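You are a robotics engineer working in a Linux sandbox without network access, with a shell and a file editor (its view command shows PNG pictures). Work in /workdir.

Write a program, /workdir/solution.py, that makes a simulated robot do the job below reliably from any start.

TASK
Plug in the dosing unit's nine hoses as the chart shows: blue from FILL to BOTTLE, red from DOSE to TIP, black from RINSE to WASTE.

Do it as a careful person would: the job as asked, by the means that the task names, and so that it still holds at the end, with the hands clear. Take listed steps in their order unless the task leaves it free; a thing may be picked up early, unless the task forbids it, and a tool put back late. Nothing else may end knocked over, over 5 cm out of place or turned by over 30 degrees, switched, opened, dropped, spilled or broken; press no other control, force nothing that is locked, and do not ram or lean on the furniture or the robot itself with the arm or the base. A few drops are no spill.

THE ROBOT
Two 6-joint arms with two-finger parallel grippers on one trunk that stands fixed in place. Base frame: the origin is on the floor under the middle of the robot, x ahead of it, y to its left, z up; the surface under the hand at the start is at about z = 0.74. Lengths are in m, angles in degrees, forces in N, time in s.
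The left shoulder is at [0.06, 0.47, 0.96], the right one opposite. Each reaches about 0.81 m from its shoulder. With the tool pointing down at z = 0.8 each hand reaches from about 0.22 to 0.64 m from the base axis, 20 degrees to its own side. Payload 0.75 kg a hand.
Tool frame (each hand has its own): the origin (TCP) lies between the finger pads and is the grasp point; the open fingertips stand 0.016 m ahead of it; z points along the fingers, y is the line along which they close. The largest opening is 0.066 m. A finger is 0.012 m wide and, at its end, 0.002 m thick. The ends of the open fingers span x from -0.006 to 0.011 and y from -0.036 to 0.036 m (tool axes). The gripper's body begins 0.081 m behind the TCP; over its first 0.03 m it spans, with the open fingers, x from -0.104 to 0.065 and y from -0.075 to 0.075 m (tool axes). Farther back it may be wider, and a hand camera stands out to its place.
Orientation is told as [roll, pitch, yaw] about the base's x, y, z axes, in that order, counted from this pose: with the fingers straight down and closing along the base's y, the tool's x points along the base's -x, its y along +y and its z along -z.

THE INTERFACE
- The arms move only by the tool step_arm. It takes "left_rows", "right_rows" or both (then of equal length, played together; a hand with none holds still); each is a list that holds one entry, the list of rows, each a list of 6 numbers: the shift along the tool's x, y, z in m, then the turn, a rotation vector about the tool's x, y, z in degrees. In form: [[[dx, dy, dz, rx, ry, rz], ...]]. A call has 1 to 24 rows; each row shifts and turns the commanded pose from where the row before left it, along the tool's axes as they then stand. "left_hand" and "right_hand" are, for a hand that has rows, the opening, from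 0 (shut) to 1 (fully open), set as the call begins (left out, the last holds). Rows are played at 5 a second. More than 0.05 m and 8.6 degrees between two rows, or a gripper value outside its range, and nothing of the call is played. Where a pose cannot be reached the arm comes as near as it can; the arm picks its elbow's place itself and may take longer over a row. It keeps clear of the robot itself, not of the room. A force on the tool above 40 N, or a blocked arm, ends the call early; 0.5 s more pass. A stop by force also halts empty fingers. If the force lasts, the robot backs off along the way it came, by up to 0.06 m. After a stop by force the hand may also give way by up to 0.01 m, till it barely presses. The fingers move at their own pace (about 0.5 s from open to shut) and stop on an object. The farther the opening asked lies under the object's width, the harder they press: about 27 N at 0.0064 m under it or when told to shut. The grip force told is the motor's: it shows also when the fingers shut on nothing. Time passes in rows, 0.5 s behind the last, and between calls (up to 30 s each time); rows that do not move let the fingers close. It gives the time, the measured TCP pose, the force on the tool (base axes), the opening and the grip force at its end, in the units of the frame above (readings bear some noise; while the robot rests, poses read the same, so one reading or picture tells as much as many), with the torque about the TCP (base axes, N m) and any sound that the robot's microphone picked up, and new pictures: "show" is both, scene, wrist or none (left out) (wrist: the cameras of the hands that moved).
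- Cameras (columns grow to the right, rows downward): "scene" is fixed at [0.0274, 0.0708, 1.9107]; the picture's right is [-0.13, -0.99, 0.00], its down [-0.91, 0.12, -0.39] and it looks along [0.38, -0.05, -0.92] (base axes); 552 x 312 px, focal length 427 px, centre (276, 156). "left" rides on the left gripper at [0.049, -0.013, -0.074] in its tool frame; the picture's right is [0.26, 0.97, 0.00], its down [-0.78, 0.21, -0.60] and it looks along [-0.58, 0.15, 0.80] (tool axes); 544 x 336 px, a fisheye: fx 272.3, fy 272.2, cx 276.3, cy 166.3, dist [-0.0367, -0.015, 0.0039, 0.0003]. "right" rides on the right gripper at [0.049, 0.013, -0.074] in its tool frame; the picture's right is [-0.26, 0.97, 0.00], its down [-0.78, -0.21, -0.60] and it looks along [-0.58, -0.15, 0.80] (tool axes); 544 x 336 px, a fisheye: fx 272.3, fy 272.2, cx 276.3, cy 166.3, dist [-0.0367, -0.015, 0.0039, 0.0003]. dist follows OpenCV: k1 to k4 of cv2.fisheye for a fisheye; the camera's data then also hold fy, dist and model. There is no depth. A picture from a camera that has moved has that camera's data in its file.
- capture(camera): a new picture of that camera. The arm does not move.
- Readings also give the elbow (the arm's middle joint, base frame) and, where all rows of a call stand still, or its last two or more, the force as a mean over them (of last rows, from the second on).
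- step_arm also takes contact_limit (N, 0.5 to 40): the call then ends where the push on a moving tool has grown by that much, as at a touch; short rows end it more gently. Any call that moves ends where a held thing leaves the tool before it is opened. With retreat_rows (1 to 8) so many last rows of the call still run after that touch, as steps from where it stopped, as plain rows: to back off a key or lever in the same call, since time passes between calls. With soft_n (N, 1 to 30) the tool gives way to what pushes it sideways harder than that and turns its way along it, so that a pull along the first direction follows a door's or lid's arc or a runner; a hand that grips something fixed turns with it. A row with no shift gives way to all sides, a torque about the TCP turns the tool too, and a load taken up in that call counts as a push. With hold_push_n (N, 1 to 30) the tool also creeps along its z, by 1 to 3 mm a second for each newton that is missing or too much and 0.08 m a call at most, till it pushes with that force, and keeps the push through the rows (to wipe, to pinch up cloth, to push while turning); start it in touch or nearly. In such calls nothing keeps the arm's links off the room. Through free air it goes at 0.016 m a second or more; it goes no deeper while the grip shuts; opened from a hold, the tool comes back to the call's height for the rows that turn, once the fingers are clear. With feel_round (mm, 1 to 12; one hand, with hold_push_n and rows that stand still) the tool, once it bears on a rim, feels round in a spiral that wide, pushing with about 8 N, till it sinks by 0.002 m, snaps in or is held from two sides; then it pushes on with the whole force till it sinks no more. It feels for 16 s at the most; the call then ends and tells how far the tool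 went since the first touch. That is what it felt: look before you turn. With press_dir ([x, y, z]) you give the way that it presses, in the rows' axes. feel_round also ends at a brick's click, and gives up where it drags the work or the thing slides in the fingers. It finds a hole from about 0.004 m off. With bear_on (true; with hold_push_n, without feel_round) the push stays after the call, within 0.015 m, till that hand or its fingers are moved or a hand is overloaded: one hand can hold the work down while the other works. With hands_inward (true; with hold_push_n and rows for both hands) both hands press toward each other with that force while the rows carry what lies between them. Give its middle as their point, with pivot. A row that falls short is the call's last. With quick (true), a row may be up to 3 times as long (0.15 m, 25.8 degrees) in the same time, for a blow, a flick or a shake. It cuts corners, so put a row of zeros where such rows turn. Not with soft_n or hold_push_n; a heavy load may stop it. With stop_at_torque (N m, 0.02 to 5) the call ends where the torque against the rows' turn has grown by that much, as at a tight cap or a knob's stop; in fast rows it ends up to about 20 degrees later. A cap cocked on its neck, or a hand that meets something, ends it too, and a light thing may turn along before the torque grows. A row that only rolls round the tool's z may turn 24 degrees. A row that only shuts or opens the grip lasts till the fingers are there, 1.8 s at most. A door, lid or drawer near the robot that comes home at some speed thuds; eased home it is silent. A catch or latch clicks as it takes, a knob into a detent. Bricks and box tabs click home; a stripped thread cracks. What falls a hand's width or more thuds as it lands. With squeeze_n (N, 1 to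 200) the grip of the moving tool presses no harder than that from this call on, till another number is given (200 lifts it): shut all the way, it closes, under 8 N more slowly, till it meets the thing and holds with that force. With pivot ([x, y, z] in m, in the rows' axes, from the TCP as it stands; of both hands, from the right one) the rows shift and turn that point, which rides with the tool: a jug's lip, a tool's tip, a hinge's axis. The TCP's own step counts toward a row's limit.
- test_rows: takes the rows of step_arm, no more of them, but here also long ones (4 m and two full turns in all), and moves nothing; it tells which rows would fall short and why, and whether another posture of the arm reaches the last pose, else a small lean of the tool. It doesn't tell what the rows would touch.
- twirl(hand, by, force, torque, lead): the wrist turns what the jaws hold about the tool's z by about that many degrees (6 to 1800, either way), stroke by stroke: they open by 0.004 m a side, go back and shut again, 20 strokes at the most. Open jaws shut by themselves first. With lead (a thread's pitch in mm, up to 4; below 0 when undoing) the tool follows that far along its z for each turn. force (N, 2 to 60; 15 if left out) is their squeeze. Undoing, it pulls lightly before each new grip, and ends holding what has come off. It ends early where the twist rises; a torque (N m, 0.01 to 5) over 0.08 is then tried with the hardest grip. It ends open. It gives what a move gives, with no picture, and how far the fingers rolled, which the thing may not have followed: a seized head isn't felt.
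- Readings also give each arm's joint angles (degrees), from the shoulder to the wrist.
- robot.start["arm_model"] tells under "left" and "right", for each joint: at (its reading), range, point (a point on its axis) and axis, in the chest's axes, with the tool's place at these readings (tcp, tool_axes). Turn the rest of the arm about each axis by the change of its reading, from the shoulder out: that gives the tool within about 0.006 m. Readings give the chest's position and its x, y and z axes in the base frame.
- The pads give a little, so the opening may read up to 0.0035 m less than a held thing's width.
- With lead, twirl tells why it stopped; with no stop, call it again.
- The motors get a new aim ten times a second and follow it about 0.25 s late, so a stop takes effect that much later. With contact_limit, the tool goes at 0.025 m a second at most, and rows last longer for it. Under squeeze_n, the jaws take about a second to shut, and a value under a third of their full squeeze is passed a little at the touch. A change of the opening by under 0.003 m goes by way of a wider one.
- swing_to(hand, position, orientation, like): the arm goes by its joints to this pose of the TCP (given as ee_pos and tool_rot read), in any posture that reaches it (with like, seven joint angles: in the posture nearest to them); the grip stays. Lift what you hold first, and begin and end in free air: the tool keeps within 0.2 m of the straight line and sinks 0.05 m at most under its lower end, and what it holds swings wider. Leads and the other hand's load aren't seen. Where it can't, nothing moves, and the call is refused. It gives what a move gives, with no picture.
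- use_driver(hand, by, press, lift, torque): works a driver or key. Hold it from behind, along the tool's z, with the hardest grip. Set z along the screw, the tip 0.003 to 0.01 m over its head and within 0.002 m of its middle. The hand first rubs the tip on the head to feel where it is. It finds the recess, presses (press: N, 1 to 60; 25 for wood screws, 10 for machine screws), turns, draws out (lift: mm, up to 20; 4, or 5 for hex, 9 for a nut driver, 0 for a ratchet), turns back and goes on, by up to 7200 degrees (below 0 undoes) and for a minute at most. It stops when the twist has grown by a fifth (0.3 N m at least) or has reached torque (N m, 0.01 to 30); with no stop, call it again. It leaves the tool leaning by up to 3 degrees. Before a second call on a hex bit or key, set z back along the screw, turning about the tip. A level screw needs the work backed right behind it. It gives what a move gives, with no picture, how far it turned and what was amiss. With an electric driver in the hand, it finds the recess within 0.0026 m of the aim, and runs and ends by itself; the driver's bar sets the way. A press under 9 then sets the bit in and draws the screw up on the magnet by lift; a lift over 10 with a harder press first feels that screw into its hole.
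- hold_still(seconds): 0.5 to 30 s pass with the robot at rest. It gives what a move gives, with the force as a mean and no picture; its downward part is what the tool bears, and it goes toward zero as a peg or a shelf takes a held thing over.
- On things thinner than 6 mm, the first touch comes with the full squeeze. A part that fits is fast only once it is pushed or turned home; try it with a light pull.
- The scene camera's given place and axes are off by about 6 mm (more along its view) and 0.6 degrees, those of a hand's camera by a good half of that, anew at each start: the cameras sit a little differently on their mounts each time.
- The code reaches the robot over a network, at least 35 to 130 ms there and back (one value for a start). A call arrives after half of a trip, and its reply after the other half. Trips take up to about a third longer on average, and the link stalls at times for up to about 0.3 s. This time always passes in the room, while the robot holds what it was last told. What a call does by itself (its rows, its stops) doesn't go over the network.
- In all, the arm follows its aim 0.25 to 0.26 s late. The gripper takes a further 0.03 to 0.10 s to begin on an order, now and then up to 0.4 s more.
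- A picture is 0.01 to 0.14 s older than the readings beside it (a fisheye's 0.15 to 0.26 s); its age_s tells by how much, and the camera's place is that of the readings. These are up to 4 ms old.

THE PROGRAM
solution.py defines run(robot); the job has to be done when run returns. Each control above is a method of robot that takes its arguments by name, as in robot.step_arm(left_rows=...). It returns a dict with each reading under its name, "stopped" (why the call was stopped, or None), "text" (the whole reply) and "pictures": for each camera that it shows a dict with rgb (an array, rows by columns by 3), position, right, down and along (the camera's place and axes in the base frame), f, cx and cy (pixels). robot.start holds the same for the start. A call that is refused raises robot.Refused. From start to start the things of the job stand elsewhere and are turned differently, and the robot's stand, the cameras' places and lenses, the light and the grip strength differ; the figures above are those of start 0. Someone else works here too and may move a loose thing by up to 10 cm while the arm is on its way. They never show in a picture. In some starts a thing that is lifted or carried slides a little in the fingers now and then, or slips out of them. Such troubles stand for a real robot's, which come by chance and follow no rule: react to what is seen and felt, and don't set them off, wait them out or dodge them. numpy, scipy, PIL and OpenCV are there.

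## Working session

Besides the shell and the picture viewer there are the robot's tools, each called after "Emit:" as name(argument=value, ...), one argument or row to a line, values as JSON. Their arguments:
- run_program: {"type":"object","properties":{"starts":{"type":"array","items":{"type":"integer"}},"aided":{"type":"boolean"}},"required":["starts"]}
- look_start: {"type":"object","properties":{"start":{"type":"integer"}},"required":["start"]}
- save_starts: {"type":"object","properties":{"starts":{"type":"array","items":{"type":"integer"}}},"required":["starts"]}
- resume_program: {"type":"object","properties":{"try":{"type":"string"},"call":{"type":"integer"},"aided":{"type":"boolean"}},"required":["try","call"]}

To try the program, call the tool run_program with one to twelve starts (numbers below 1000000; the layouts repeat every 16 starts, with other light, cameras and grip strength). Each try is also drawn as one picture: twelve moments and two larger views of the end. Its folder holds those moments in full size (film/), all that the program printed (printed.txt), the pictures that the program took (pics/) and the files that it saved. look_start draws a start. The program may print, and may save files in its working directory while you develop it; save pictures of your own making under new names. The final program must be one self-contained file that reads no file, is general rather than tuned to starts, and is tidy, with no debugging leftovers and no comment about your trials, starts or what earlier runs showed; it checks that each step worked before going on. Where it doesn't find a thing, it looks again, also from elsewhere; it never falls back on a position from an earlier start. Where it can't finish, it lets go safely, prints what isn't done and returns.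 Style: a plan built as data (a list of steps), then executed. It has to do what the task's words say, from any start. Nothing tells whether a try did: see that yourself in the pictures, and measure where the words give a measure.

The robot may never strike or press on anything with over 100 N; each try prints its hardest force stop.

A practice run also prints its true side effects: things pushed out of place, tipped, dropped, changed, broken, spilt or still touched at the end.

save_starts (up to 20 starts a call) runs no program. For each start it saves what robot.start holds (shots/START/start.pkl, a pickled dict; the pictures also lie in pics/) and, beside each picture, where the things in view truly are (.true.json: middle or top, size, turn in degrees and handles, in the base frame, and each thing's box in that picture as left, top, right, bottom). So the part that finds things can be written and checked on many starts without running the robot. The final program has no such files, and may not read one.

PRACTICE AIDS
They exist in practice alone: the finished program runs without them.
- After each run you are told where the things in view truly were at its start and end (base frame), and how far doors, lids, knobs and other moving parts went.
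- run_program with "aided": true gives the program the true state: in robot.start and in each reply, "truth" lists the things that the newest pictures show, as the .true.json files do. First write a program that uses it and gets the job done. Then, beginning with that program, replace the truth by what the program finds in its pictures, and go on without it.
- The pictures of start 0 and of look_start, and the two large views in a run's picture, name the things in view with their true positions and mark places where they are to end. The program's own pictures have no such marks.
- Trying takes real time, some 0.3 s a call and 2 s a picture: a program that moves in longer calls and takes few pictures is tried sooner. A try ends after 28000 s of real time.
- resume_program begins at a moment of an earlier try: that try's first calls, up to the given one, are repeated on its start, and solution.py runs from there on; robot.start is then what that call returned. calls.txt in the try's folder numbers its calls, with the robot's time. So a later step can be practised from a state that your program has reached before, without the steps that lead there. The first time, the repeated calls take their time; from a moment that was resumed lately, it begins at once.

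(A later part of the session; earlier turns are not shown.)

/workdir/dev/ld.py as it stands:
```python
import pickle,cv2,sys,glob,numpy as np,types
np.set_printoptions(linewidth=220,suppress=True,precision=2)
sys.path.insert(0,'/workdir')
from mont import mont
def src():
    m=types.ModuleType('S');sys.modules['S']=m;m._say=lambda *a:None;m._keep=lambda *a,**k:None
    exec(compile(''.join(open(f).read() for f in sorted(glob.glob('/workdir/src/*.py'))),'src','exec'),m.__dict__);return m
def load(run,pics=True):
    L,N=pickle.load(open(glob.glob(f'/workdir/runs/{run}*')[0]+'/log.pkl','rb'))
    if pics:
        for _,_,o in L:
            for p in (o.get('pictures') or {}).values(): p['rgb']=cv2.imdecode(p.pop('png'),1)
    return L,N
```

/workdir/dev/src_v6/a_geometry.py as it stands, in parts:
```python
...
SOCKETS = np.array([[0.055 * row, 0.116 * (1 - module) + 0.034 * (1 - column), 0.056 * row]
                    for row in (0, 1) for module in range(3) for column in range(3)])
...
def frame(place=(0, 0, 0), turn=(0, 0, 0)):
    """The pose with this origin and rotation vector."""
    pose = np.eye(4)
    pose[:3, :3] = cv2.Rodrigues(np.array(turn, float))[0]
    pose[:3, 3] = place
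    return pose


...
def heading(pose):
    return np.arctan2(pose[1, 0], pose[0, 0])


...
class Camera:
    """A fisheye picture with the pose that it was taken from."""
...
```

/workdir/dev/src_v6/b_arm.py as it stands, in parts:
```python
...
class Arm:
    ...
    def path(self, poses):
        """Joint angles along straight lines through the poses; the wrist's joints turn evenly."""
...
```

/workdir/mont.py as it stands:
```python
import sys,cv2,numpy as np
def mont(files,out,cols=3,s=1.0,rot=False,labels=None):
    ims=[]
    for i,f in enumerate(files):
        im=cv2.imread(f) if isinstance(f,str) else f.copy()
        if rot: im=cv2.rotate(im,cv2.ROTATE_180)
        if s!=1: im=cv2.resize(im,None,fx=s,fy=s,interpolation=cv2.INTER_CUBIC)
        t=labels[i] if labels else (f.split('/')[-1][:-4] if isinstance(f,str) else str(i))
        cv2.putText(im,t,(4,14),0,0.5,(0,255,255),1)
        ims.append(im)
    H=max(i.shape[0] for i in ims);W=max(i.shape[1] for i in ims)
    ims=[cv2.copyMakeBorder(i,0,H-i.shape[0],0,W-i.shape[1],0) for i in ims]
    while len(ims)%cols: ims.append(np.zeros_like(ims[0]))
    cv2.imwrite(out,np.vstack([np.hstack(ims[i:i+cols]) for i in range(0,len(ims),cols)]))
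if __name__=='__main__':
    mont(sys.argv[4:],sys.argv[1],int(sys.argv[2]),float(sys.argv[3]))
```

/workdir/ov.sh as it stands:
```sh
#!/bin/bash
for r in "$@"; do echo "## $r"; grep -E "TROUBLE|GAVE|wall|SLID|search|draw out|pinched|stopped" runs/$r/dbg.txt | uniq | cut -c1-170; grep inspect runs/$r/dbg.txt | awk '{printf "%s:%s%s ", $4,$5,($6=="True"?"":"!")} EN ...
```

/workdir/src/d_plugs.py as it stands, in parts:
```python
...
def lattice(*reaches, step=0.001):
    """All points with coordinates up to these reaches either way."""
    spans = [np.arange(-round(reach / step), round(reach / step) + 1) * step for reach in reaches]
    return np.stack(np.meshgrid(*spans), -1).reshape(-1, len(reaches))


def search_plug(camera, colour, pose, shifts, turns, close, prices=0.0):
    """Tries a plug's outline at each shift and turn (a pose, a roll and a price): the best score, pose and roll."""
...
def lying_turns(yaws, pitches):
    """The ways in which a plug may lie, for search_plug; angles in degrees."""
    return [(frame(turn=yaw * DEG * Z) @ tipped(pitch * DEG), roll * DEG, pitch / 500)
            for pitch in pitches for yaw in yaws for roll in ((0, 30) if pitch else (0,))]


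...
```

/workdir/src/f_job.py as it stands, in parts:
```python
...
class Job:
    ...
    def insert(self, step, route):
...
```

```bash
cd /workdir && cat > t59.py <<'E'
import sys,re,glob;sys.path.insert(0,'dev')
from ld import *
S=src()
for run in ('023_start53','023_start62','023_start48','023_start45','020_start0','022_start37'):
    L,N=load(run)
    for c,k in [(c,k) for kind,c,k in N if kind=='inspect'][:3]:
        cam=S.Camera(dict(L[c][2]['pictures'][k['side']]),k['pose']); out=[]
        for col in S.COLOURS:
            place=S.frame([0.018,S.SOCKETS[3*k['module']+1,1],S.LEDGE])
            score,pose,roll=S.search_plug(cam,col,place,S.lattice(0.018,0.075,0,step=0.0015),S.lying_turns(range(-70,71,10),(0,15)),False)
            out.append(f"{col} {score:.2f} {np.round(pose[:2,3]*1000)} {S.heading(pose)/S.DEG:.0f}")
        print(run,k['module'],' | '.join(out))
E
python3 t59.py; ./ov.sh 023_start52 | cut -c1-200 | head -30; grep -n "=====\|search\|hover" runs/023_start52*/dbg.txt | cut -c1-120 | awk '/search/{n++; next} {if(n)print "   searches",n; n=0; print}' | head -70
```

```text
023_start53 0 blue 0.51 [ 33. 126.] 0 | red 0.57 [ 33. 148.] 0 | black 0.51 [15. 86.] -10
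023_start53 1 blue 0.50 [ 30. -10.] 10 | red 0.55 [28. -3.] 10 | black 0.51 [ 15. -34.] -10
023_start53 2 blue 0.50 [  30. -126.] 10 | red 0.60 [ 32. -86.] 10 | black 0.55 [  20. -152.] 0
023_start62 0 blue 0.51 [ 32. 124.] 0 | red 0.60 [ 34. 145.] 0 | black 0.46 [18. 83.] -10
023_start62 1 blue 0.49 [26. 40.] 0 | red 0.58 [30. 30.] 0 | black 0.45 [ 15. -34.] -10
023_start62 2 blue 0.49 [  33. -124.] 0 | red 0.61 [ 30. -84.] 10 | black 0.45 [  13. -151.] 0
023_start48 0 blue 0.49 [ 32. 125.] 0 | red 0.59 [ 33. 162.] 0 | black 0.53 [18. 83.] -10
023_start48 1 blue 0.51 [26. 40.] 0 | red 0.58 [32. 46.] 0 | black 0.41 [ 26. -45.] 0
023_start48 2 blue 0.53 [  33. -125.] 0 | red 0.62 [ 33. -88.] 0 | black 0.51 [  30. -158.] -10
023_start45 0 blue 0.51 [ 28. 125.] -10 | red 0.61 [ 33. 146.] 0 | black 0.51 [ 20. 122.] -10
023_start45 1 blue 0.51 [ 27. -14.] 10 | red 0.57 [32. 45.] 0 | black 0.43 [ 27. -45.] 0
023_start45 2 blue 0.50 [ 21. -84.] 10 | red 0.61 [ 32. -86.] 10 | black 0.48 [  16. -151.] -10
020_start0 0 blue 0.53 [ 33. 125.] 0 | red 0.56 [ 33. 146.] 0 | black 0.58 [ 30. 188.] 0
020_start0 1 blue 0.51 [26. 42.] 0 | red 0.60 [28. -5.] 20 | black 0.54 [ 13. -34.] -10
020_start0 2 blue 0.93 [  24. -170.] 20 | red 0.50 [  -0. -170.] 40 | black 0.54 [  21. -158.] -10
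022_start37 0 blue 0.75 [ 34. 106.] -10 | red 0.73 [ 34. 112.] 0 | black 0.52 [  9. 110.] -10
022_start37 1 blue 0.56 [26. 38.] 0 | red 0.58 [28. -3.] 10 | black 0.51 [ 12. -34.] -10
022_start37 2 blue 0.49 [  34. -125.] 0 | red 0.61 [ 33. -84.] 0 | black 0.47 [  27. -160.] 0
## 023_start52
[63 154.7] search
[170 346.9] search
[172 354.8] search
[175 370.0] search
[178 384.6] search
[181 397.8] search
[182 401.5] search
[184 409.9] search
[185 413.2] search
[186 417.0] search
[187 420.4] search
[203 456.6]   held [0.69 0.24 7.79] off [-2.38  0.21  1.45 -2.06 -9.35 -0.07] scores 0.17 0.24 SLID 11.3
[217 472.2]   held [1.68 0.27 8.51] off [-0.7   0.03 -1.   -1.88  4.07 -0.04] scores 0.08 0.22 SLID 11.3
[369 703.3] search
[441 816.1]   held [-0.47 -0.06 10.62] off [-0.42 -0.06 -0.13 -1.19 -5.48 -0.3 ] scores 0.43 0.52 SLID 11.3
[572 1043.8] search
[616 1119.8]   held [-1.69 -0.13 10.65] off [ 1.32 -0.13  0.57 -2.63 -4.8   0.05] scores 0.41 0.46 SLID 11.3
[671 1205.1] wall 1725.87 cpu 55.44
0:0.33 1:0.2 2:0.34 9:0.2 10:0.34 11:0.54 3:0.34 4:0.42 5:0.0 12:0.23 13:0.35 14:0.57 6:0.45 7:0.28 8:0.29 15:0.24 16:0.12 17:0.52 
6:[28 94.3] ===== blue hose into ALKALI BOTTLE left
7:[28 94.3] hover [-99.13 401.53 -28.  ] -166.05 pitch 0.08 cost 2.07 gap 32.0
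39:[63 154.7] ===== blue hose into ALKALI FILL left
   searches 1
41:[65 164.5] hover [-131.33  200.39  -28.  ] 94.71 pitch 0.44 cost 0.1 gap 32.0
71:[98 222.0] ===== red hose into ALKALI TIP right
72:[98 222.0] hover [ -15.45 -253.34  -28.  ] 173.41 pitch 0.24 cost 1.69 gap 31.0
103:[132 279.2] ===== black hose into ALKALI WASTE right
104:[132 279.2] hover [-188.93 -170.9   -28.  ] 171.82 pitch 0.0 cost 1.28 gap 32.0
105:[134 288.9] hover [ 167.54 -385.54  -28.  ] 14.08 pitch 0.66 cost 2.37 gap 32.0
136:[170 346.9] ===== black hose into ALKALI RINSE right
   searches 10
147:[188 424.1] hover [-109.68 -182.32  -28.  ] -30.46 pitch 0.0 cost 2.04 gap 22.0
148:[189 429.3] hover [-163.17 -161.08  -28.  ] -112.43 pitch 0.19 cost 0.46 gap 31.0
194:[235 491.4] ===== red hose into ALKALI DOSE right
195:[235 491.4] hover [ -90.22 -203.95  -28.  ] -74.13 pitch 0.0 cost 0.04 gap 32.0
225:[267 534.7] ===== blue hose into HARDNESS BOTTLE right
226:[267 534.7] hover [  96.17 -275.07  -28.  ] 0.68 pitch 0.45 cost 1.41 gap 32.0
256:[300 588.1] ===== red hose into HARDNESS TIP right
257:[300 588.1] hover [ -66.37 -396.91  -28.  ] 159.24 pitch 0.0 cost 2.27 gap 32.0
289:[335 646.0] ===== black hose into HARDNESS WASTE right
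290:[335 646.0] hover [-176.39 -135.3   -28.  ] 151.58 pitch 0.01 cost 1.43 gap 32.0
321:[369 703.3] ===== black hose into HARDNESS RINSE right
   searches 1
323:[371 711.1] hover [-154.5  -239.82  -28.  ] -109.25 pitch 0.0 cost 0.23 gap 32.0
353:[400 753.8] ===== red hose into HARDNESS DOSE right
354:[400 753.8] hover [-128.01 -286.11  -28.  ] -96.21 pitch 0.41 cost 0.24 gap 32.0
383:[429 797.2] ===== blue hose into HARDNESS FILL right
384:[429 797.2] hover [ -69.9  -322.82  -28.  ] -66.42 pitch 0.38 cost 0.02 gap 32.0
415:[464 846.4] ===== red hose into ACID TIP left
416:[464 846.4] hover [-112.1   314.39  -28.  ] -170.92 pitch 0.0 cost 1.64 gap 32.0
448:[500 904.3] ===== blue hose into ACID BOTTLE left
449:[500 904.3] hover [-79.95 234.24 -28.  ] -175.59 pitch 0.58 cost 1.33 gap 32.0
479:[533 962.1] ===== black hose into ACID WASTE left
480:[533 962.1] hover [-156.46  274.22  -28.  ] 174.62 pitch 0.13 cost 1.72 gap 32.0
481:[535 972.1] hover [ 79.46 249.5  -28.  ] 0.07 pitch 0.42 cost 1.99 gap 32.0
513:[570 1034.3] ===== black hose into ACID RINSE left
514:[570 1034.3] hover [  3.97 248.38 -28.  ] -168.78 pitch 0.09 cost 0.42 gap 32.0
   searches 1
516:[575 1058.0] hover [-62.09 254.72 -28.  ] 55.52 pitch 0.0 cost 0.09 gap 32.0
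545:[605 1101.0] ===== blue hose into ACID FILL left
546:[605 1101.0] hover [-112.04  288.77  -28.  ] 87.77 pitch 0.0 cost 0.76 gap 23.0
575:[636 1144.9] ===== red hose into ACID DOSE left
576:[636 1144.9] hover [-85.18 323.12 -28.  ] 74.89 pitch 0.0 cost 0.06 gap 32.0
```

```bash
cd /workdir && ls && wc -l src/*.py && grep -n "score > 0.5" src/*.py && cat dev/mk.sh && cat ov.sh
```

```text
__pycache__
dev
e1.py
mont.py
ov.sh
pics
runs
sh.py
shots
shp.py
solution.py
src
start0
t0.py
t1.py
t10.py
t11.py
t12.py
t13.py
t14.py
t15.py
t16.py
t17.py
t18.py
t19.py
t2.py
t20.py
t21.py
t22.py
t23.py
t24.py
t25.py
t26.py
t27.py
t28.py
t29.py
t3.py
t30.py
t31.py
t32.py
t33.py
t34.py
t35.py
t36.py
t4.py
t40.py
t41.py
t42.py
t43.py
t44.py
t45.py
t46.py
t47.py
t48.py
t49.py
t5.py
t50.py
t51.py
t52.py
t53.py
t54.py
t55.py
t56.py
t57.py
t58.py
t59.py
t6.py
t7.py
t8.py
t9.py
v
  221 src/a_geometry.py
  206 src/b_arm.py
  179 src/c_calibration.py
  344 src/d_plugs.py
  184 src/e_hand.py
  708 src/f_job.py
 1842 total
src/f_job.py:256:        return grasp if score > 0.5 and grasp and hand.gets_to(grasp.hover) else None
src/f_job.py:545:            if plug.score > 0.55 and not self.bench.doubt(plug):
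#!/bin/bash
cd /workdir; cat src/*.py dev/harness.py > solution.py; echo "_STEPS = ${1:-99}" >> solution.py; python3 -m py_compile solution.py
#!/bin/bash
for r in "$@"; do echo "## $r"; grep -E "TROUBLE|GAVE|wall|SLID|search|draw out|pinched|stopped" runs/$r/dbg.txt | uniq | cut -c1-170; grep inspect runs/$r/dbg.txt | awk '{printf "%s:%s%s ", $4,$5,($6=="True"?"":"!")} END {print ""}'; done
```

```bash
cd /workdir && cat src/f_job.py
```

```text
# ---------------------------------------------------------------- the job

# Where on the table the unit is searched for.
GUESSES = [(0.45, 0.0), (0.45, -0.11), (0.45, 0.11), (0.53, 0.0)]
# Poses of the right hand before the unit (place; yaw, tilt and roll in degrees) to sight the rings from.
FIRST_LOOKS = [([-0.16, -0.04, 0.2], 15, 30, 0), ([-0.14, -0.09, 0.22], 25, 30, 0)]
SIGHTINGS = [([-0.09, -0.1, 0.13], 0, 10, 0), ([-0.07, -0.15, 0.06], 35, 15, -15), ([-0.06, -0.04, 0.06], -25, 20, 15),
             ([-0.04, -0.12, 0.035], 0, 25, 0), ([0.0, -0.12, 0.11], -10, 0, 20), ([-0.1, -0.25, 0.14], 50, 25, 0)]
STATIONS = [(-0.13, 0.1), (-0.13, 0.25), (0.1, 0.26), (0.1, 0.42), (-0.13, 0.42)]
MORE_STATIONS = [(-0.13, -0.06), (-0.04, 0.2), (0.18, 0.33), (-0.02, 0.34), (-0.19, 0.3)]
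# Ways to take a plug, the best first: cost, twist, lean and roll of the hand in degrees.
HOLDS = sorted((abs(twist) / 25 + abs(lean) / 25 + abs(roll) / 5, twist, lean, roll)
               for twist, lean, roll in product((0, 6, -6, 12, -12, 20, -20, 28, -28), (0, -7, 7), (0, 7, -7))
               if abs(twist) < 15 or not roll)
HELD_GAP, NARROW, RAKE = (0.0095, 0.0147), 0.022, 0.013
RUN_UP = 0.022
CARRY = 0.255
ATTEMPTS, ROUNDS = 3, 4


@dataclass
class Step:
    """One plug to seat. A lower socket takes a loose hose, an upper one that hose's free end."""
    hand: Hand
    colour: str
    socket: int
    partner: int
    fan: float

    @property
    def upper(self):
        return self.socket > 8

    @property
    def lower(self):
        return min(self.socket, self.partner)

    def __str__(self):
        name = ("BOTTLE", "TIP", "WASTE", "FILL", "DOSE", "RINSE")[COLOURS.index(self.colour) + 3 * self.upper]
        return f"{self.colour} hose into {MODULES[self.socket % 9 // 3]} {name}"


@dataclass
class Grasp:
    """A way to take a plug. If another hose lies against it, away is the side (1 left, -1 right) to draw it to."""
    plug: Plug
    course: np.ndarray
    hold: np.ndarray
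    gap: float
    cost: float
    away: int

    @property
    def pose(self):
        return self.plug.pose @ self.hold

    def aside(self, shift, height):
        return self.plug.pose @ shifted(self.hold, [0, self.away * shift, height])

    @property
    def hover(self):
        return self.plug.pose @ shifted(self.hold, [-0.035, 0, 0.065])


def hold_on(twist, tilt, roll, gap):
    """The tool's pose in a lying plug's frame, with its lowest fingertip just off the table."""
    hold = tool_pose([0, 0, 0], twist, tilt, roll)
    lift = -carried(hold, finger_points(gap)[:4])[:, 2].min() - 0.006
    return shifted(hold, -hold[:3, 2] * lift / -hold[2, 2])


def beside(plug, other):
    """How far a plug lies from another and from the last stretch of that one's hose; both are poses."""
    along, across, _ = carried(inverse(other), plug[:3, 3])
    return np.hypot(along - np.clip(along, -0.12, NOSE), across)


def unrolled(held):
    """A plug's pose in the tool's frame, with its y along the line of the fingers' closing."""
    level = held.copy()
    level[:3, 2] = direction(np.cross(held[:3, 0], Y))
    level[:3, 1] = np.cross(level[:3, 2], held[:3, 0])
    return level


class Job:
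    def __init__(self, robot):
        self.robot = robot
        arms = [Arm(robot, side) for side in ("left", "right")]
        self.calibration = Calibration(arms)
        self.hands = [Hand(arm, self.calibration) for arm in arms]
        self.bench = Bench()
        self.chart, self.partners, self.seated, self.laid = {}, {}, {}, {}
        self.hints = []
        self.busy = self.held = None

    # ------------------------------------------------------------ getting ready

    def prepare(self):
        for hand in self.hands:
            hand.arm.swing(hand.park_pose)
        for hand in self.hands:
            self.busy = hand
            self.calibrate(hand)
            for x, y in STATIONS:
                self.look(hand, hand.view([x, y * hand.sign, LYING], 0.26))
            hand.park()
        self.busy = None
        if len(self.chart) < len(MODULES):
            raise Trouble("the chart could not be read")

    def sight(self, hand, camera, spread, least):
        """Adds a picture with so many points on rings to the calibration, and reads what it shows of the chart."""
        fit = track_rings(camera, range(len(SOCKETS)), (0.014, 0.005), spread)
        if fit is None or len(fit.fun) < least:
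            return False
        self.calibration.add(hand.arm, camera, fit)
        self.calibration.update()
        for module in set(range(len(MODULES))) - set(self.chart):
            reading = read_chart(camera.nudged(fit.x), module)
            if reading:
                self.chart[module] = reading
        return True

    def find(self, hand):
        """Looks from one place after another till the rings are in sight."""
        arm, known = hand.arm, self.calibration.unit
        guesses = [known] * (known is not None) + [frame([x, y, TABLE + SOCKET_HEIGHT]) for x, y in GUESSES]
        mount = fit_mount(arm, self.robot.start["pictures"][arm.side])
        for pose in filter(arm.reaches, [guess @ hand.mirrored(*look) for guess in guesses for look in FIRST_LOOKS]):
            camera = arm.move(pose, gap=FULL_GAP, look=True)
            mount, unit = mount or fit_mount(arm, camera.picture), find_unit(camera)
            _say("first look", mount is not None, None if unit is None else unit[:3, 3] * 1000)
            if mount is None or unit is None:
                continue
            self.calibration.mounts[arm], arm.mount = mount, mount[0]
            self.calibration.unit = unit if known is None else known
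            if self.sight(hand, camera.seen_from(unit), (0.02, 0.06), 80):
                return
        raise Trouble("the unit was not found")

    def calibrate(self, hand):
        self.find(hand)
        arm, seen = hand.arm, 0
        for pose in (hand.mirrored(*look) for look in SIGHTINGS):
            if hand.allows(pose, FULL_GAP):
                seen += self.sight(hand, hand.go(pose, look=True), (0.01, 0.04), 20)
        _say("calibrated", arm.side, seen, arm.offsets / DEG, self.calibration.unit[:3, 3] * 1000, self.calibration.fit.cost, self.chart.keys())
        if seen < 3:
            raise Trouble("the sockets were not seen well enough")

    def screens(self):
        """Boxes round the seated plugs and the finished loops."""
        boxes = [SOCKETS[k] + [[-0.036, -0.01, -0.01], [0, 0.01, 0.01]] for k in self.seated]
        for k in self.seated:
            if k < 9 and self.partners[k] in self.seated:
                low, high = sorted(SOCKETS[[k, self.partners[k]], 1])
                boxes.append(np.array([[-0.105, low - 0.012, -0.015], [0.0, high + 0.012, 0.06]]))
        return boxes

    def look(self, hand, pose):
        if pose is None:
            return None
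        camera = hand.travel(pose, look=True)
        self.bench.update(camera, hand.tool, FULL_GAP, self.screens())
        _keep("look", side=hand.arm.side, pose=camera.pose, tool=hand.tool, seated=self.screens(), plugs=[(p.colour, p.pose, p.score) for p in self.bench.plugs])
        return camera

    def plan(self):
        """The middle module first. In each, the lower sockets from the side that the hoses are laid to;
        then the upper ones the other way round, so that each hose is lifted from the top."""
        steps = []
        for module, hand in product((1, 2, 0), self.hands):
            pairs = [(3 * module + lower, 9 + 3 * module + upper, colour)
                     for colour, (lower, upper) in self.chart[module].items() if self.hand_for(module, colour) is hand]
            pairs.sort(key=lambda pair: hand.sign * pair[0])
            fans = np.array([92, 76, 60] if module != 1 else [78, 62, 50]) * DEG
            steps += [Step(hand, colour, lower, upper, fan) for (lower, upper, colour), fan in zip(pairs, fans)]
            steps += [Step(hand, colour, upper, lower, 70 * DEG) for lower, upper, colour in reversed(pairs)]
        return steps

    def hand_for(self, module, colour):
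        """Each outer module has its own hand; the middle one that with more hose of the colour."""
        if module == 1:
            length = self.bench.maps[colour] > 0.5
            ends = sum(np.sign(plug.place[1]) for plug, _ in self.bench.hoses(colour))
            return self.hands[int(ends + 2 * np.sign(self.bench.points[length, 1]).mean() < 0)]
        return self.hands[module // 2]

    # ------------------------------------------------------------ picking up

    def candidates(self, step):
        """The plugs that would do for a step, with their hoses' courses."""
        tied = {k: self.bench.hose_to(colour, k) for k, colour in self.seated.items()
                if colour == step.colour and self.partners[k] not in self.seated}
        if step.partner in tied:
            return [tied[step.partner]] if tied[step.partner] else []
        return [(plug, course) for plug, course in self.bench.hoses(step.colour)
                if not any(hose and hose[0] is plug for hose in tied.values())]

    def lookouts(self, step):
        """Poses from which to search for a step's plug, the likeliest first."""
        hand = step.hand
        if step.partner in self.seated:
            socket = SOCKETS[step.partner]
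            laid = self.laid.get(step.partner, frame(socket + hand.sign * Y))[:3, 3] - socket
            first = (np.arctan2(abs(laid[1]), -laid[0]) + 65 * DEG) / 2
            for angle in first + np.array([0, -30, 30, -60, -90]) * DEG:
                place = [-0.15 * np.cos(angle), socket[1] + 0.15 * hand.sign * np.sin(angle), LYING]
                yield hand.view(place, 0.24, hand.sign * (np.pi - angle))
        for x, y in STATIONS + MORE_STATIONS:
            yield hand.view([x, y * hand.sign, LYING], 0.26)

    def keeps_off(self, pose, gap):
        """Whether the fingers' ends stay out of the seated plugs and, on the table, of the finished loops."""
        boxes = np.array(self.screens()[:len(self.seated) if pose[2, 3] > 0.02 else None])
        return not self.seated or box_distance(carried(pose, finger_points(gap)[:16]), boxes).min() > 0

    def grasp_of(self, hand, plug, course, tied):
        """The best way to take a plug, or None. A tied hose must not be twisted on the way in."""
        room, doubt = self.bench.room(plug.pose, plug.colour), self.bench.doubt(plug)
        free, on_ledge = self.bench.free_sides(plug.pose, plug.colour), plug.level == LEDGE
        against = (free < 0.0125).sum(1) > 3
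        wide = NARROW if on_ledge else float(np.clip(2 * (room - 0.0045), NARROW, 0.032))
        base = 1 - plug.score + 3 * max(0.02 - room, 0) / 0.02 + 10 * max(abs(plug.place[1]) - 0.42, 0) + doubt
        if doubt and base > 2.5 + 2 * against.any() or (against & (free.min(1)[::-1] < 0.024)).any():
            return None
        # A loose hose near the front of the unit goes first, as it would be in the way later.
        base += 0 if tied else 5 * norm(course[:, :2] + 0.1 * X[:2]).min()
        for cost, twist, lean, roll in HOLDS:
            gap = NARROW if roll else max(wide, NARROW + 0.0004 * (abs(twist) - 10))
            hold = hold_on(twist * DEG, (20 + lean) * DEG - plug.pitch, roll * DEG, gap)
            grasp = Grasp(plug, course, hold, gap, base + cost, int(against[1]) - int(against[0]))
            poses = [grasp.aside(shift, 0.009 * on_ledge) for shift in (0, RAKE)[:1 + abs(grasp.away)]]
            if not (all(hand.margin(pose) > 1.5 * DEG and hand.allows(pose, gap) and self.keeps_off(pose, gap)
                        for pose in poses) and hand.allows(grasp.hover, FULL_GAP)):
                continue
            winding = hand.winding(grasp.pose)
            if abs(winding - hand.winding(grasp.hover)) < 1 and not (tied and abs(winding) > 200 * DEG):
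                return grasp
        return None

    def ledge_grasp(self, step):
        """Searches the ledge for the free plug of a tied hose; the way to take it there, or None."""
        hand, place = step.hand, frame([0.018, SOCKETS[[step.socket, step.partner], 1].mean(), LEDGE])
        pose = hand.view(place[:3, 3], 0.15, 0, (12, 20, 5))
        if pose is None:
            return None
        camera = hand.travel(pose, look=True)
        score, pose, roll = search_plug(camera, step.colour, place, lattice(0.018, 0.075, 0, step=0.0015),
                                        lying_turns(range(-70, 71, 10), (0, 15)), False)
        plug = Plug(step.colour, score, level=LEDGE).set(fit_plug(camera, step.colour, pose, roll, LYING_SPREAD, False))
        _say("ledge", score, plug.place * 1000, heading(plug.pose) / DEG, plug.pitch / DEG)
        _keep("ledge", side=hand.arm.side, pose=camera.pose, plug=plug.pose)
        grasp = self.grasp_of(hand, plug, self.bench.hose_from(step.colour, step.partner)[1], True)
        return grasp if score > 0.5 and grasp and hand.gets_to(grasp.hover) else None

    def approach(self, step):
        """Hovers over the plug for a step, once a picture from there has shown that it can be taken."""
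        hand, target = step.hand, None
        lookouts = (pose for pose in self.lookouts(step) if pose is not None)
        while self.hints:
            self.look(hand, hand.view([*self.hints.pop()[:2], LYING], 0.24))
        for _ in range(22):
            grasps = [self.grasp_of(hand, *hose, step.partner in self.seated) for hose in self.candidates(step)]
            grasps = sorted((grasp for grasp in grasps if grasp and hand.gets_to(grasp.hover)), key=lambda grasp: grasp.cost)
            here = [grasp for grasp in grasps if target and grasp.plug.is_like(target.plug)
                    and grasp.cost < grasps[0].cost + 0.6]
            if here and abs(hand.winding(here[0].pose) - hand.winding(hand.tool)) < 30 * DEG:
                return here[0]
            target = next(iter(here + grasps), None)
            pose = target.hover if target else next(lookouts, None)
            if pose is None:
                break
            _say("hover", target.plug.place * 1000, heading(target.plug.pose) / DEG, "pitch", target.plug.pitch / DEG, "cost", target.cost, "gap", target.gap * 1000, "away", target.away) if target else _say("search")
            self.look(hand, pose)
        grasp = self.ledge_grasp(step) if step.partner in self.seated else None
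        if grasp is None:
            raise Missing(f"no {step.colour} plug lies where it can be taken")
        hand.travel(grasp.hover)
        return grasp

    def relocate(self, camera, plug):
        """Finds a lying plug again from close by."""
        score, pose, roll = search_plug(camera, plug.colour, plug.pose, lattice(0.008, 0.005, 0, step=0.0007),
                                        lying_turns((0, 4, -4, 8, -8), (0, 6, 12, 18)), True)
        pose = fit_plug(camera, plug.colour, pose, roll, LYING_SPREAD, True)
        _say("  relocate", difference(plug.pose, pose)[:3] * 1000, difference(plug.pose, pose)[3:] / DEG, score)
< truncated lines 289-428 >
...o(*hand.first_clear(routes, HELD_GAP[1]), pace=0.7)
        self.laid[step.socket] = rest
        return arc[1:] + [shifted(before, [-0.005, 0, 0.03])]

    def carry_tied(self, step, held, before):
        """The way for the free plug of a seated hose: round in a bow, over the other hoses."""
        hand, start, grip = step.hand, step.hand.tool, inverse(held)
        lower, upper, winding = SOCKETS[step.partner], SOCKETS[step.socket], hand.winding(start)
        side = np.sign(winding if abs(winding) > np.pi / 2 else start[1, 3] - lower[1])
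        bow = [frame([-0.065, lower[1] + 0.14 * side, 0.05], np.clip(winding, -50 * DEG, 50 * DEG) * Z) @ grip,
               frame([-0.04, upper[1] + 0.05 * side, 0.088], np.clip(winding, -15 * DEG, 15 * DEG) * Z) @ grip]
        bow = [pose for pose in bow if start[2, 3] < LEDGE + 0.01 and hand.allows(pose, HELD_GAP[1])]
        bow.append(shifted(before, [-0.01, 0, 0.025]))
        lifts = [[], [shifted(start, [-0.01, 0, 0.04])], [shifted(start, [-0.03, 0.02 * side, 0.06])]]
        return hand.first_clear([lift + bow for lift in lifts], HELD_GAP[1])

    # ------------------------------------------------------------ plugging in

    def align(self, step, camera):
        """Corrects the unit's place from the rings in a picture and measures the plug again."""
        hand = step.hand
        near = [k for k in range(len(SOCKETS)) if k not in self.seated and norm(SOCKETS[k] - SOCKETS[step.socket]) < 0.13]
        camera = camera.at(hand.fix @ camera.pose)
        fit = track_rings(camera, near, (), (0.0007, 0.003))
        _keep("align", side=hand.arm.side, pose=camera.pose, near=near, socket=step.socket, x=None if fit is None else fit.x)
        if fit is not None:
            hand.fix = camera.pose @ inverse(camera.nudged(fit.x).pose)
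        _say("  align", None if fit is None else len(fit.fun) - 6, (carried(hand.fix, SOCKETS[step.socket]) - SOCKETS[step.socket]) * 1000)
        return self.in_hand(hand, camera, step.colour)

    def steer(self, hand, mouth, nose):
        """Leads the nose (a point of the tool) up to a socket's mouth; whether it stands well before it."""
        for depth, gain in ((-0.0095, 1.0), (-0.007, 0.8), (-0.0045, 0.7), (-0.0025, 0.6)):
            miss = mouth + depth * X - carried(hand.tool, nose)
            _say("    steer", (carried(hand.tool, nose) - mouth) * 1000)
            if miss[0] > 0.0005:
                hand.creep(miss * [1, gain, gain], X)
        _say("    steer", (carried(hand.tool, nose) - mouth) * 1000)
        return norm((mouth - carried(hand.tool, nose))[1:]) < 0.0015

    def push(self, hand, mouth, nose):
        """Pushes the nose along the socket's axis, harder while it sticks; whether it snapped in."""
        arm, start = hand.arm, hand.tool
        lead, force, snaps = arm.aim - arm.reading, 0.0, arm.heard("snap")
        line = (mouth + carried(start, nose)) / 2
        depths = [(carried(start, nose) - mouth)[0]]
        while force <= 15 and depths[-1] < HOME_DEPTH + 0.005 and self.holds(hand):
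            snapped = arm.heard("snap") > snaps
            goal = [mouth[0] + depths[-1] + 0.0015, *line[1:]]
            try:
                hand.press(shifted(start, goal - carried(start, nose)), lead, nose, (force + snapped) * X)
            except Trouble as trouble:
                _say("    push stopped", trouble)
                break
            depths.append((carried(hand.tool, nose) - mouth)[0])
            _say("    push", force, (carried(hand.tool, nose) - mouth) * 1000, difference(start, hand.tool)[3:] / DEG, arm.force, arm.gap * 1000, arm.heard("snap") - snaps)
            on_face = force > 7 and depths[-1] < min(0.002, depths[-4] + 0.001)
            if snapped or on_face:
                break
            force += 0.0 if depths[-1] > depths[-2] + 0.001 else 1.5
        return arm.heard("snap") > snaps

    def insert(self, step, route):
        hand, mouth = step.hand, SOCKETS[step.socket]
        camera = hand.go(*route, pace=0.6, look=True)
        asides, sight = [0.0, 0.0013, -0.0013], direction(mouth - camera.eye)
        for _ in range(7):
            held = self.align(step, camera)
            entry = self.entry(hand, step.socket, held) @ inverse(held)
            camera = hand.go(seat(step.socket, -RUN_UP) @ entry, seat(step.socket, -0.012) @ entry, pace=0.2, look=True)
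            nose = carried(self.align(step, camera), NOSE * X)
            if self.steer(hand, mouth + asides[0] * Z, nose):
                aside = asides.pop(0)
                if self.push(hand, mouth + aside * Z, nose):
                    _keep("home", side=hand.arm.side, tool=hand.tool, nose=nose, socket=step.socket)
                    return
                hand.relax()
                # Where the nose met the face tells how far along the line of sight it was misjudged.
                stall = (carried(hand.tool, nose) - mouth)[0]
                if aside == 0:
                    asides.insert(0, np.clip(stall * sight[2] / sight[0], -0.0018, 0.0022))
            camera = hand.go(shifted(hand.tool, (mouth[0] - RUN_UP - carried(hand.tool, nose)[0]) * X), pace=0.15, look=True)
            if not asides:
                break
        raise Trouble("the plug would not go in")

    def release(self, step):
        hand = step.hand
        self.seated[step.socket] = step.colour
        self.laid.pop(step.partner, None)
        if step.partner not in self.seated:
            self.bench.expect(step.colour, SOCKETS[step.socket])
        hand.relax()
        hand.arm.grip(0.025)
        clear = hand.tool @ frame(-0.022 * Z)
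        hand.go(clear, hand.above(shifted(clear, [-0.013, 0, 0.03]), 0), pace=0.4)
        hand.resync()
        _say("  seated", hand.arm.sounds[-2:])

    def connect(self, step):
        hand = step.hand
        grasp = self.approach(step)
        held = self.pick(hand, grasp)
        before = seat(step.socket, -RUN_UP) @ self.entry(hand, step.socket, held) @ inverse(held)
        if step.partner in self.seated:
            route = self.carry_tied(step, held, before)
        else:
            route = self.carry_loose(step, grasp, held, before)
        self.insert(step, route + [before])
        self.release(step)

    def places_on(self, step):
        """Where a hose for a step lies open: the hose, the pose there, and how far that is from its plug."""
        hoses, tied = self.candidates(step), step.partner in self.seated
        if tied and not hoses:
            hoses = [self.bench.hose_from(step.colour, step.partner)]
        for plug, course in hoses:
            if plug.score > 0.55 and not self.bench.doubt(plug):
                yield (plug, course), plug.pose, 0.0
            for index in range(3, 12 if tied else 24):
                along = course[index - 1] - course[index + 1]
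                if self.bench.at(self.bench.maps[step.colour], course[index - 2:index + 5]).mean() > 0.55:
                    yield (plug, course), frame(course[index], np.arctan2(along[1], along[0]) * Z), BODY + 0.006 * index

    def pinch_for(self, step, rest):
        """Any way at all to take a hose for a step: the hose, and the poses to take it and to leave it."""
        hand, options = step.hand, []
        for hose, place, back in self.places_on(step):
            if self.bench.room(place, step.colour) > 0.014:
                options += [(back / 0.05 + abs(twist) / 30 + abs(tilt) / 30 + abs(roll) / 8, hose, place, back,
                             np.radians([twist + flip, tilt, roll]))
                            for flip, twist, tilt, roll in product((0, 180), (0, 15, -15), (0, 15, -15, 30),
                                                                   (0,) if back else (0, 8, -8, 15, -15))]
        for _, hose, place, back, angles in sorted(options, key=lambda option: option[0]):
            hold = hold_on(*angles, NARROW)
            pinch, down = place @ hold, rest @ frame([-back, 0, 0.008]) @ hold
            if (hand.allows(pinch, NARROW) and self.keeps_off(pinch, NARROW)
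                    and hand.allows(down, NARROW) and self.keeps_off(down, NARROW)
                    and abs(hand.winding(down) - hand.winding(pinch)) < np.pi
                    and hand.allows(raised(pinch, 0.05), FULL_GAP) and hand.gets_to(raised(pinch, 0.05))):
                return hose, pinch, down
        self.bench.misses.clear()
        raise Missing(f"no {step.colour} hose lies where it can be taken")

    def draw_out(self, step):
        """Moves a hose whose plug cannot be taken for plugging in, so that this plug lies where there is room."""
        hand, (_, rest) = step.hand, self.landing(step)
        hose, pinch, down = self.pinch_for(step, rest)
        for _ in range(3):
            self.look(hand, raised(pinch, 0.05))
            hose, pinch, down = self.pinch_for(step, rest)
            if norm(pinch[:2, 3] - hand.tool[:2, 3]) < 0.025:
                break
        _say("draw out", pinch[:3, 3] * 1000, facing(pinch) / DEG, pinch[:3, 2], down[:3, 3] * 1000, facing(down) / DEG)
        hand.travel(raised(pinch, 0.05))
        hand.arm.grip(NARROW)
        hand.go(shifted(pinch, 0.013 * Z), pace=0.5)
        hand.settle(shifted(pinch, 0.013 * Z))
        hand.go(shifted(pinch, 0.002 * Z), pace=0.2)
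        hand.touch()
        hand.arm.grip(0.001)
        _say("  pinched", hand.arm.gap * 1000)
        if not 0.002 < hand.arm.gap < HELD_GAP[1]:
            raise Trouble("the fingers did not get the hose")
        heights = (0.02, 0.05) if step.partner in self.seated else (0.1, 0.14)
        routes = [[hand.above(pinch, height), hand.above(down, height), down] for height in heights]
        hand.go(*hand.first_clear(routes, NARROW), pace=0.5)
        self.bench.forget(*hose)
        self.let_go(step)

    def put_down(self, step):
        """Lays the held plug on the table: below the hand, or where there is room if that is at the unit."""
        hand, tool = step.hand, step.hand.tool
        place, route = frame([*tool[:2, 3], LYING], facing(tool) * Z), []
        if box_distance(tool[:3, 3], UNIT_BOXES) < 0.05:
            hand.go(shifted(tool, -0.025 * X), pace=0.15)
            place, route = self.landing(step)[1], [raised(shifted(tool, -0.06 * X), 0.05)]
        down = shifted(place @ hold_on(0, 20 * DEG, 0, NARROW), 0.007 * Z)
        hand.go(*hand.first_clear([route + [raised(down, 0.03), down]], HELD_GAP[1]), pace=0.5)

    def let_go(self, step):
        """Opens the hand, takes it up into free air, and notes where to look for what it held."""
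        hand = step.hand
        with suppress(Trouble):
            hand.relax()
            hand.arm.grip(max(hand.arm.gap, 0.026))
        if step.socket not in self.seated and hand.tool[2, 3] < TRAVEL:
            self.hints.append(hand.tool[:3, 3])
        self.bench.expect(step.colour, hand.tool[:3, 3])
        for lift in ([0, 0, 0.02], [-0.02, 0, 0.02], [0.02, 0, 0.02]):
            with suppress(Trouble):
                hand.go(hand.above(shifted(hand.tool, lift), 0.05), pace=0.4)
                hand.resync()
                return

    def recover(self, step):
        """Lays down whatever the hand holds."""
        if step.socket not in self.seated:
            self.laid.pop(step.socket, None)
            with suppress(Trouble):
                step.hand.relax()
                if self.holds(step.hand):
                    self.put_down(step)
        self.let_go(step)

    # ------------------------------------------------------------ the whole

    def employ(self, hand):
        """Only one hand at a time is over the table's middle."""
        if self.busy not in (None, hand):
            self.busy.park()
        self.busy = hand

    def inspect(self):
        """Looks at each module and strikes the sockets that show no plug off the list."""
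        for module, hand in zip(range(len(MODULES)), (0, 0, 1)):
            hand, middle = self.hands[hand], (SOCKETS[3 * module + 1] + SOCKETS[3 * module + 10]) / 2
            self.employ(hand)
            pose = hand.view(middle, 0.17, -hand.sign * 10 * DEG, (12, 20, 5))
            if pose is None:
                continue
            camera = hand.travel(pose, look=True)
            _keep("inspect", side=hand.arm.side, pose=camera.pose, seated=dict(self.seated), module=module)
            for k in range(len(SOCKETS)):
                match = ring_match(camera, grid(SOCKETS[k], Y, Z, 0.013, 0.013, 0.0005), 0.0005, k > 8).max()
                _say("inspect", k, float(match), k in self.seated) if k % 9 // 3 == module else 0
                if match > 0.8 and k in self.seated:
                    self.bench.expect(self.seated.pop(k), SOCKETS[k])

    def attempt(self, step, last_resort):
        self.employ(step.hand)
        _say("=====", step, step.hand.arm.side)
        action = self.connect
        for _ in range(ATTEMPTS + last_resort):
            try:
                action(step)
                action = self.connect
            except Missing as trouble:
                _say("TROUBLE", trouble)
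                print(f"{step}: {trouble}")
                if not last_resort or action == self.draw_out:
                    return
                action = self.draw_out
            except Trouble as trouble:
                _say("TROUBLE", trouble)
                print(f"{step}: {trouble}")
                self.recover(step)
                action = self.connect
            finally:
                step.hand.fix = np.eye(4)
            if step.socket in self.seated:
                return

    def execute(self, steps):
        """Works through the steps. One that fails gets another turn after the others of its row of sockets."""
        self.partners = {a: b for step in steps for a, b in ((step.socket, step.partner), (step.partner, step.socket))}
        rows = [list(row) for _, row in groupby(steps, key=lambda step: (step.socket // 3, step.hand))]
        for _ in range(ROUNDS):
            for row in rows:
                for last_resort, step in product((False, True), row):
                    if step.socket not in self.seated and (step.partner in self.seated or not step.upper):
                        self.attempt(step, last_resort)
            self.inspect()
            if len(self.seated) == len(steps):
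                return


def run(robot):
    job, steps = Job(robot), []
    try:
        job.prepare()
        steps = job.plan()[:_STEPS]
        _say("plan", [(s.socket, s.colour, s.hand.arm.side[0]) for s in job.plan()], [(p.colour, round(p.place[1], 2)) for c in COLOURS for p, _ in job.bench.hoses(c)])
        job.execute(steps)
    except Trouble as trouble:
        _say("GAVE UP", trouble)
        print(f"Stopped: {trouble}")
    with suppress(Trouble):
        job.employ(None)
    left = [str(step) for step in steps if step.socket not in job.seated]
    print("Not done: " + (", ".join(left) or "all hoses") if left or not steps else "All nine hoses are plugged in.")
```

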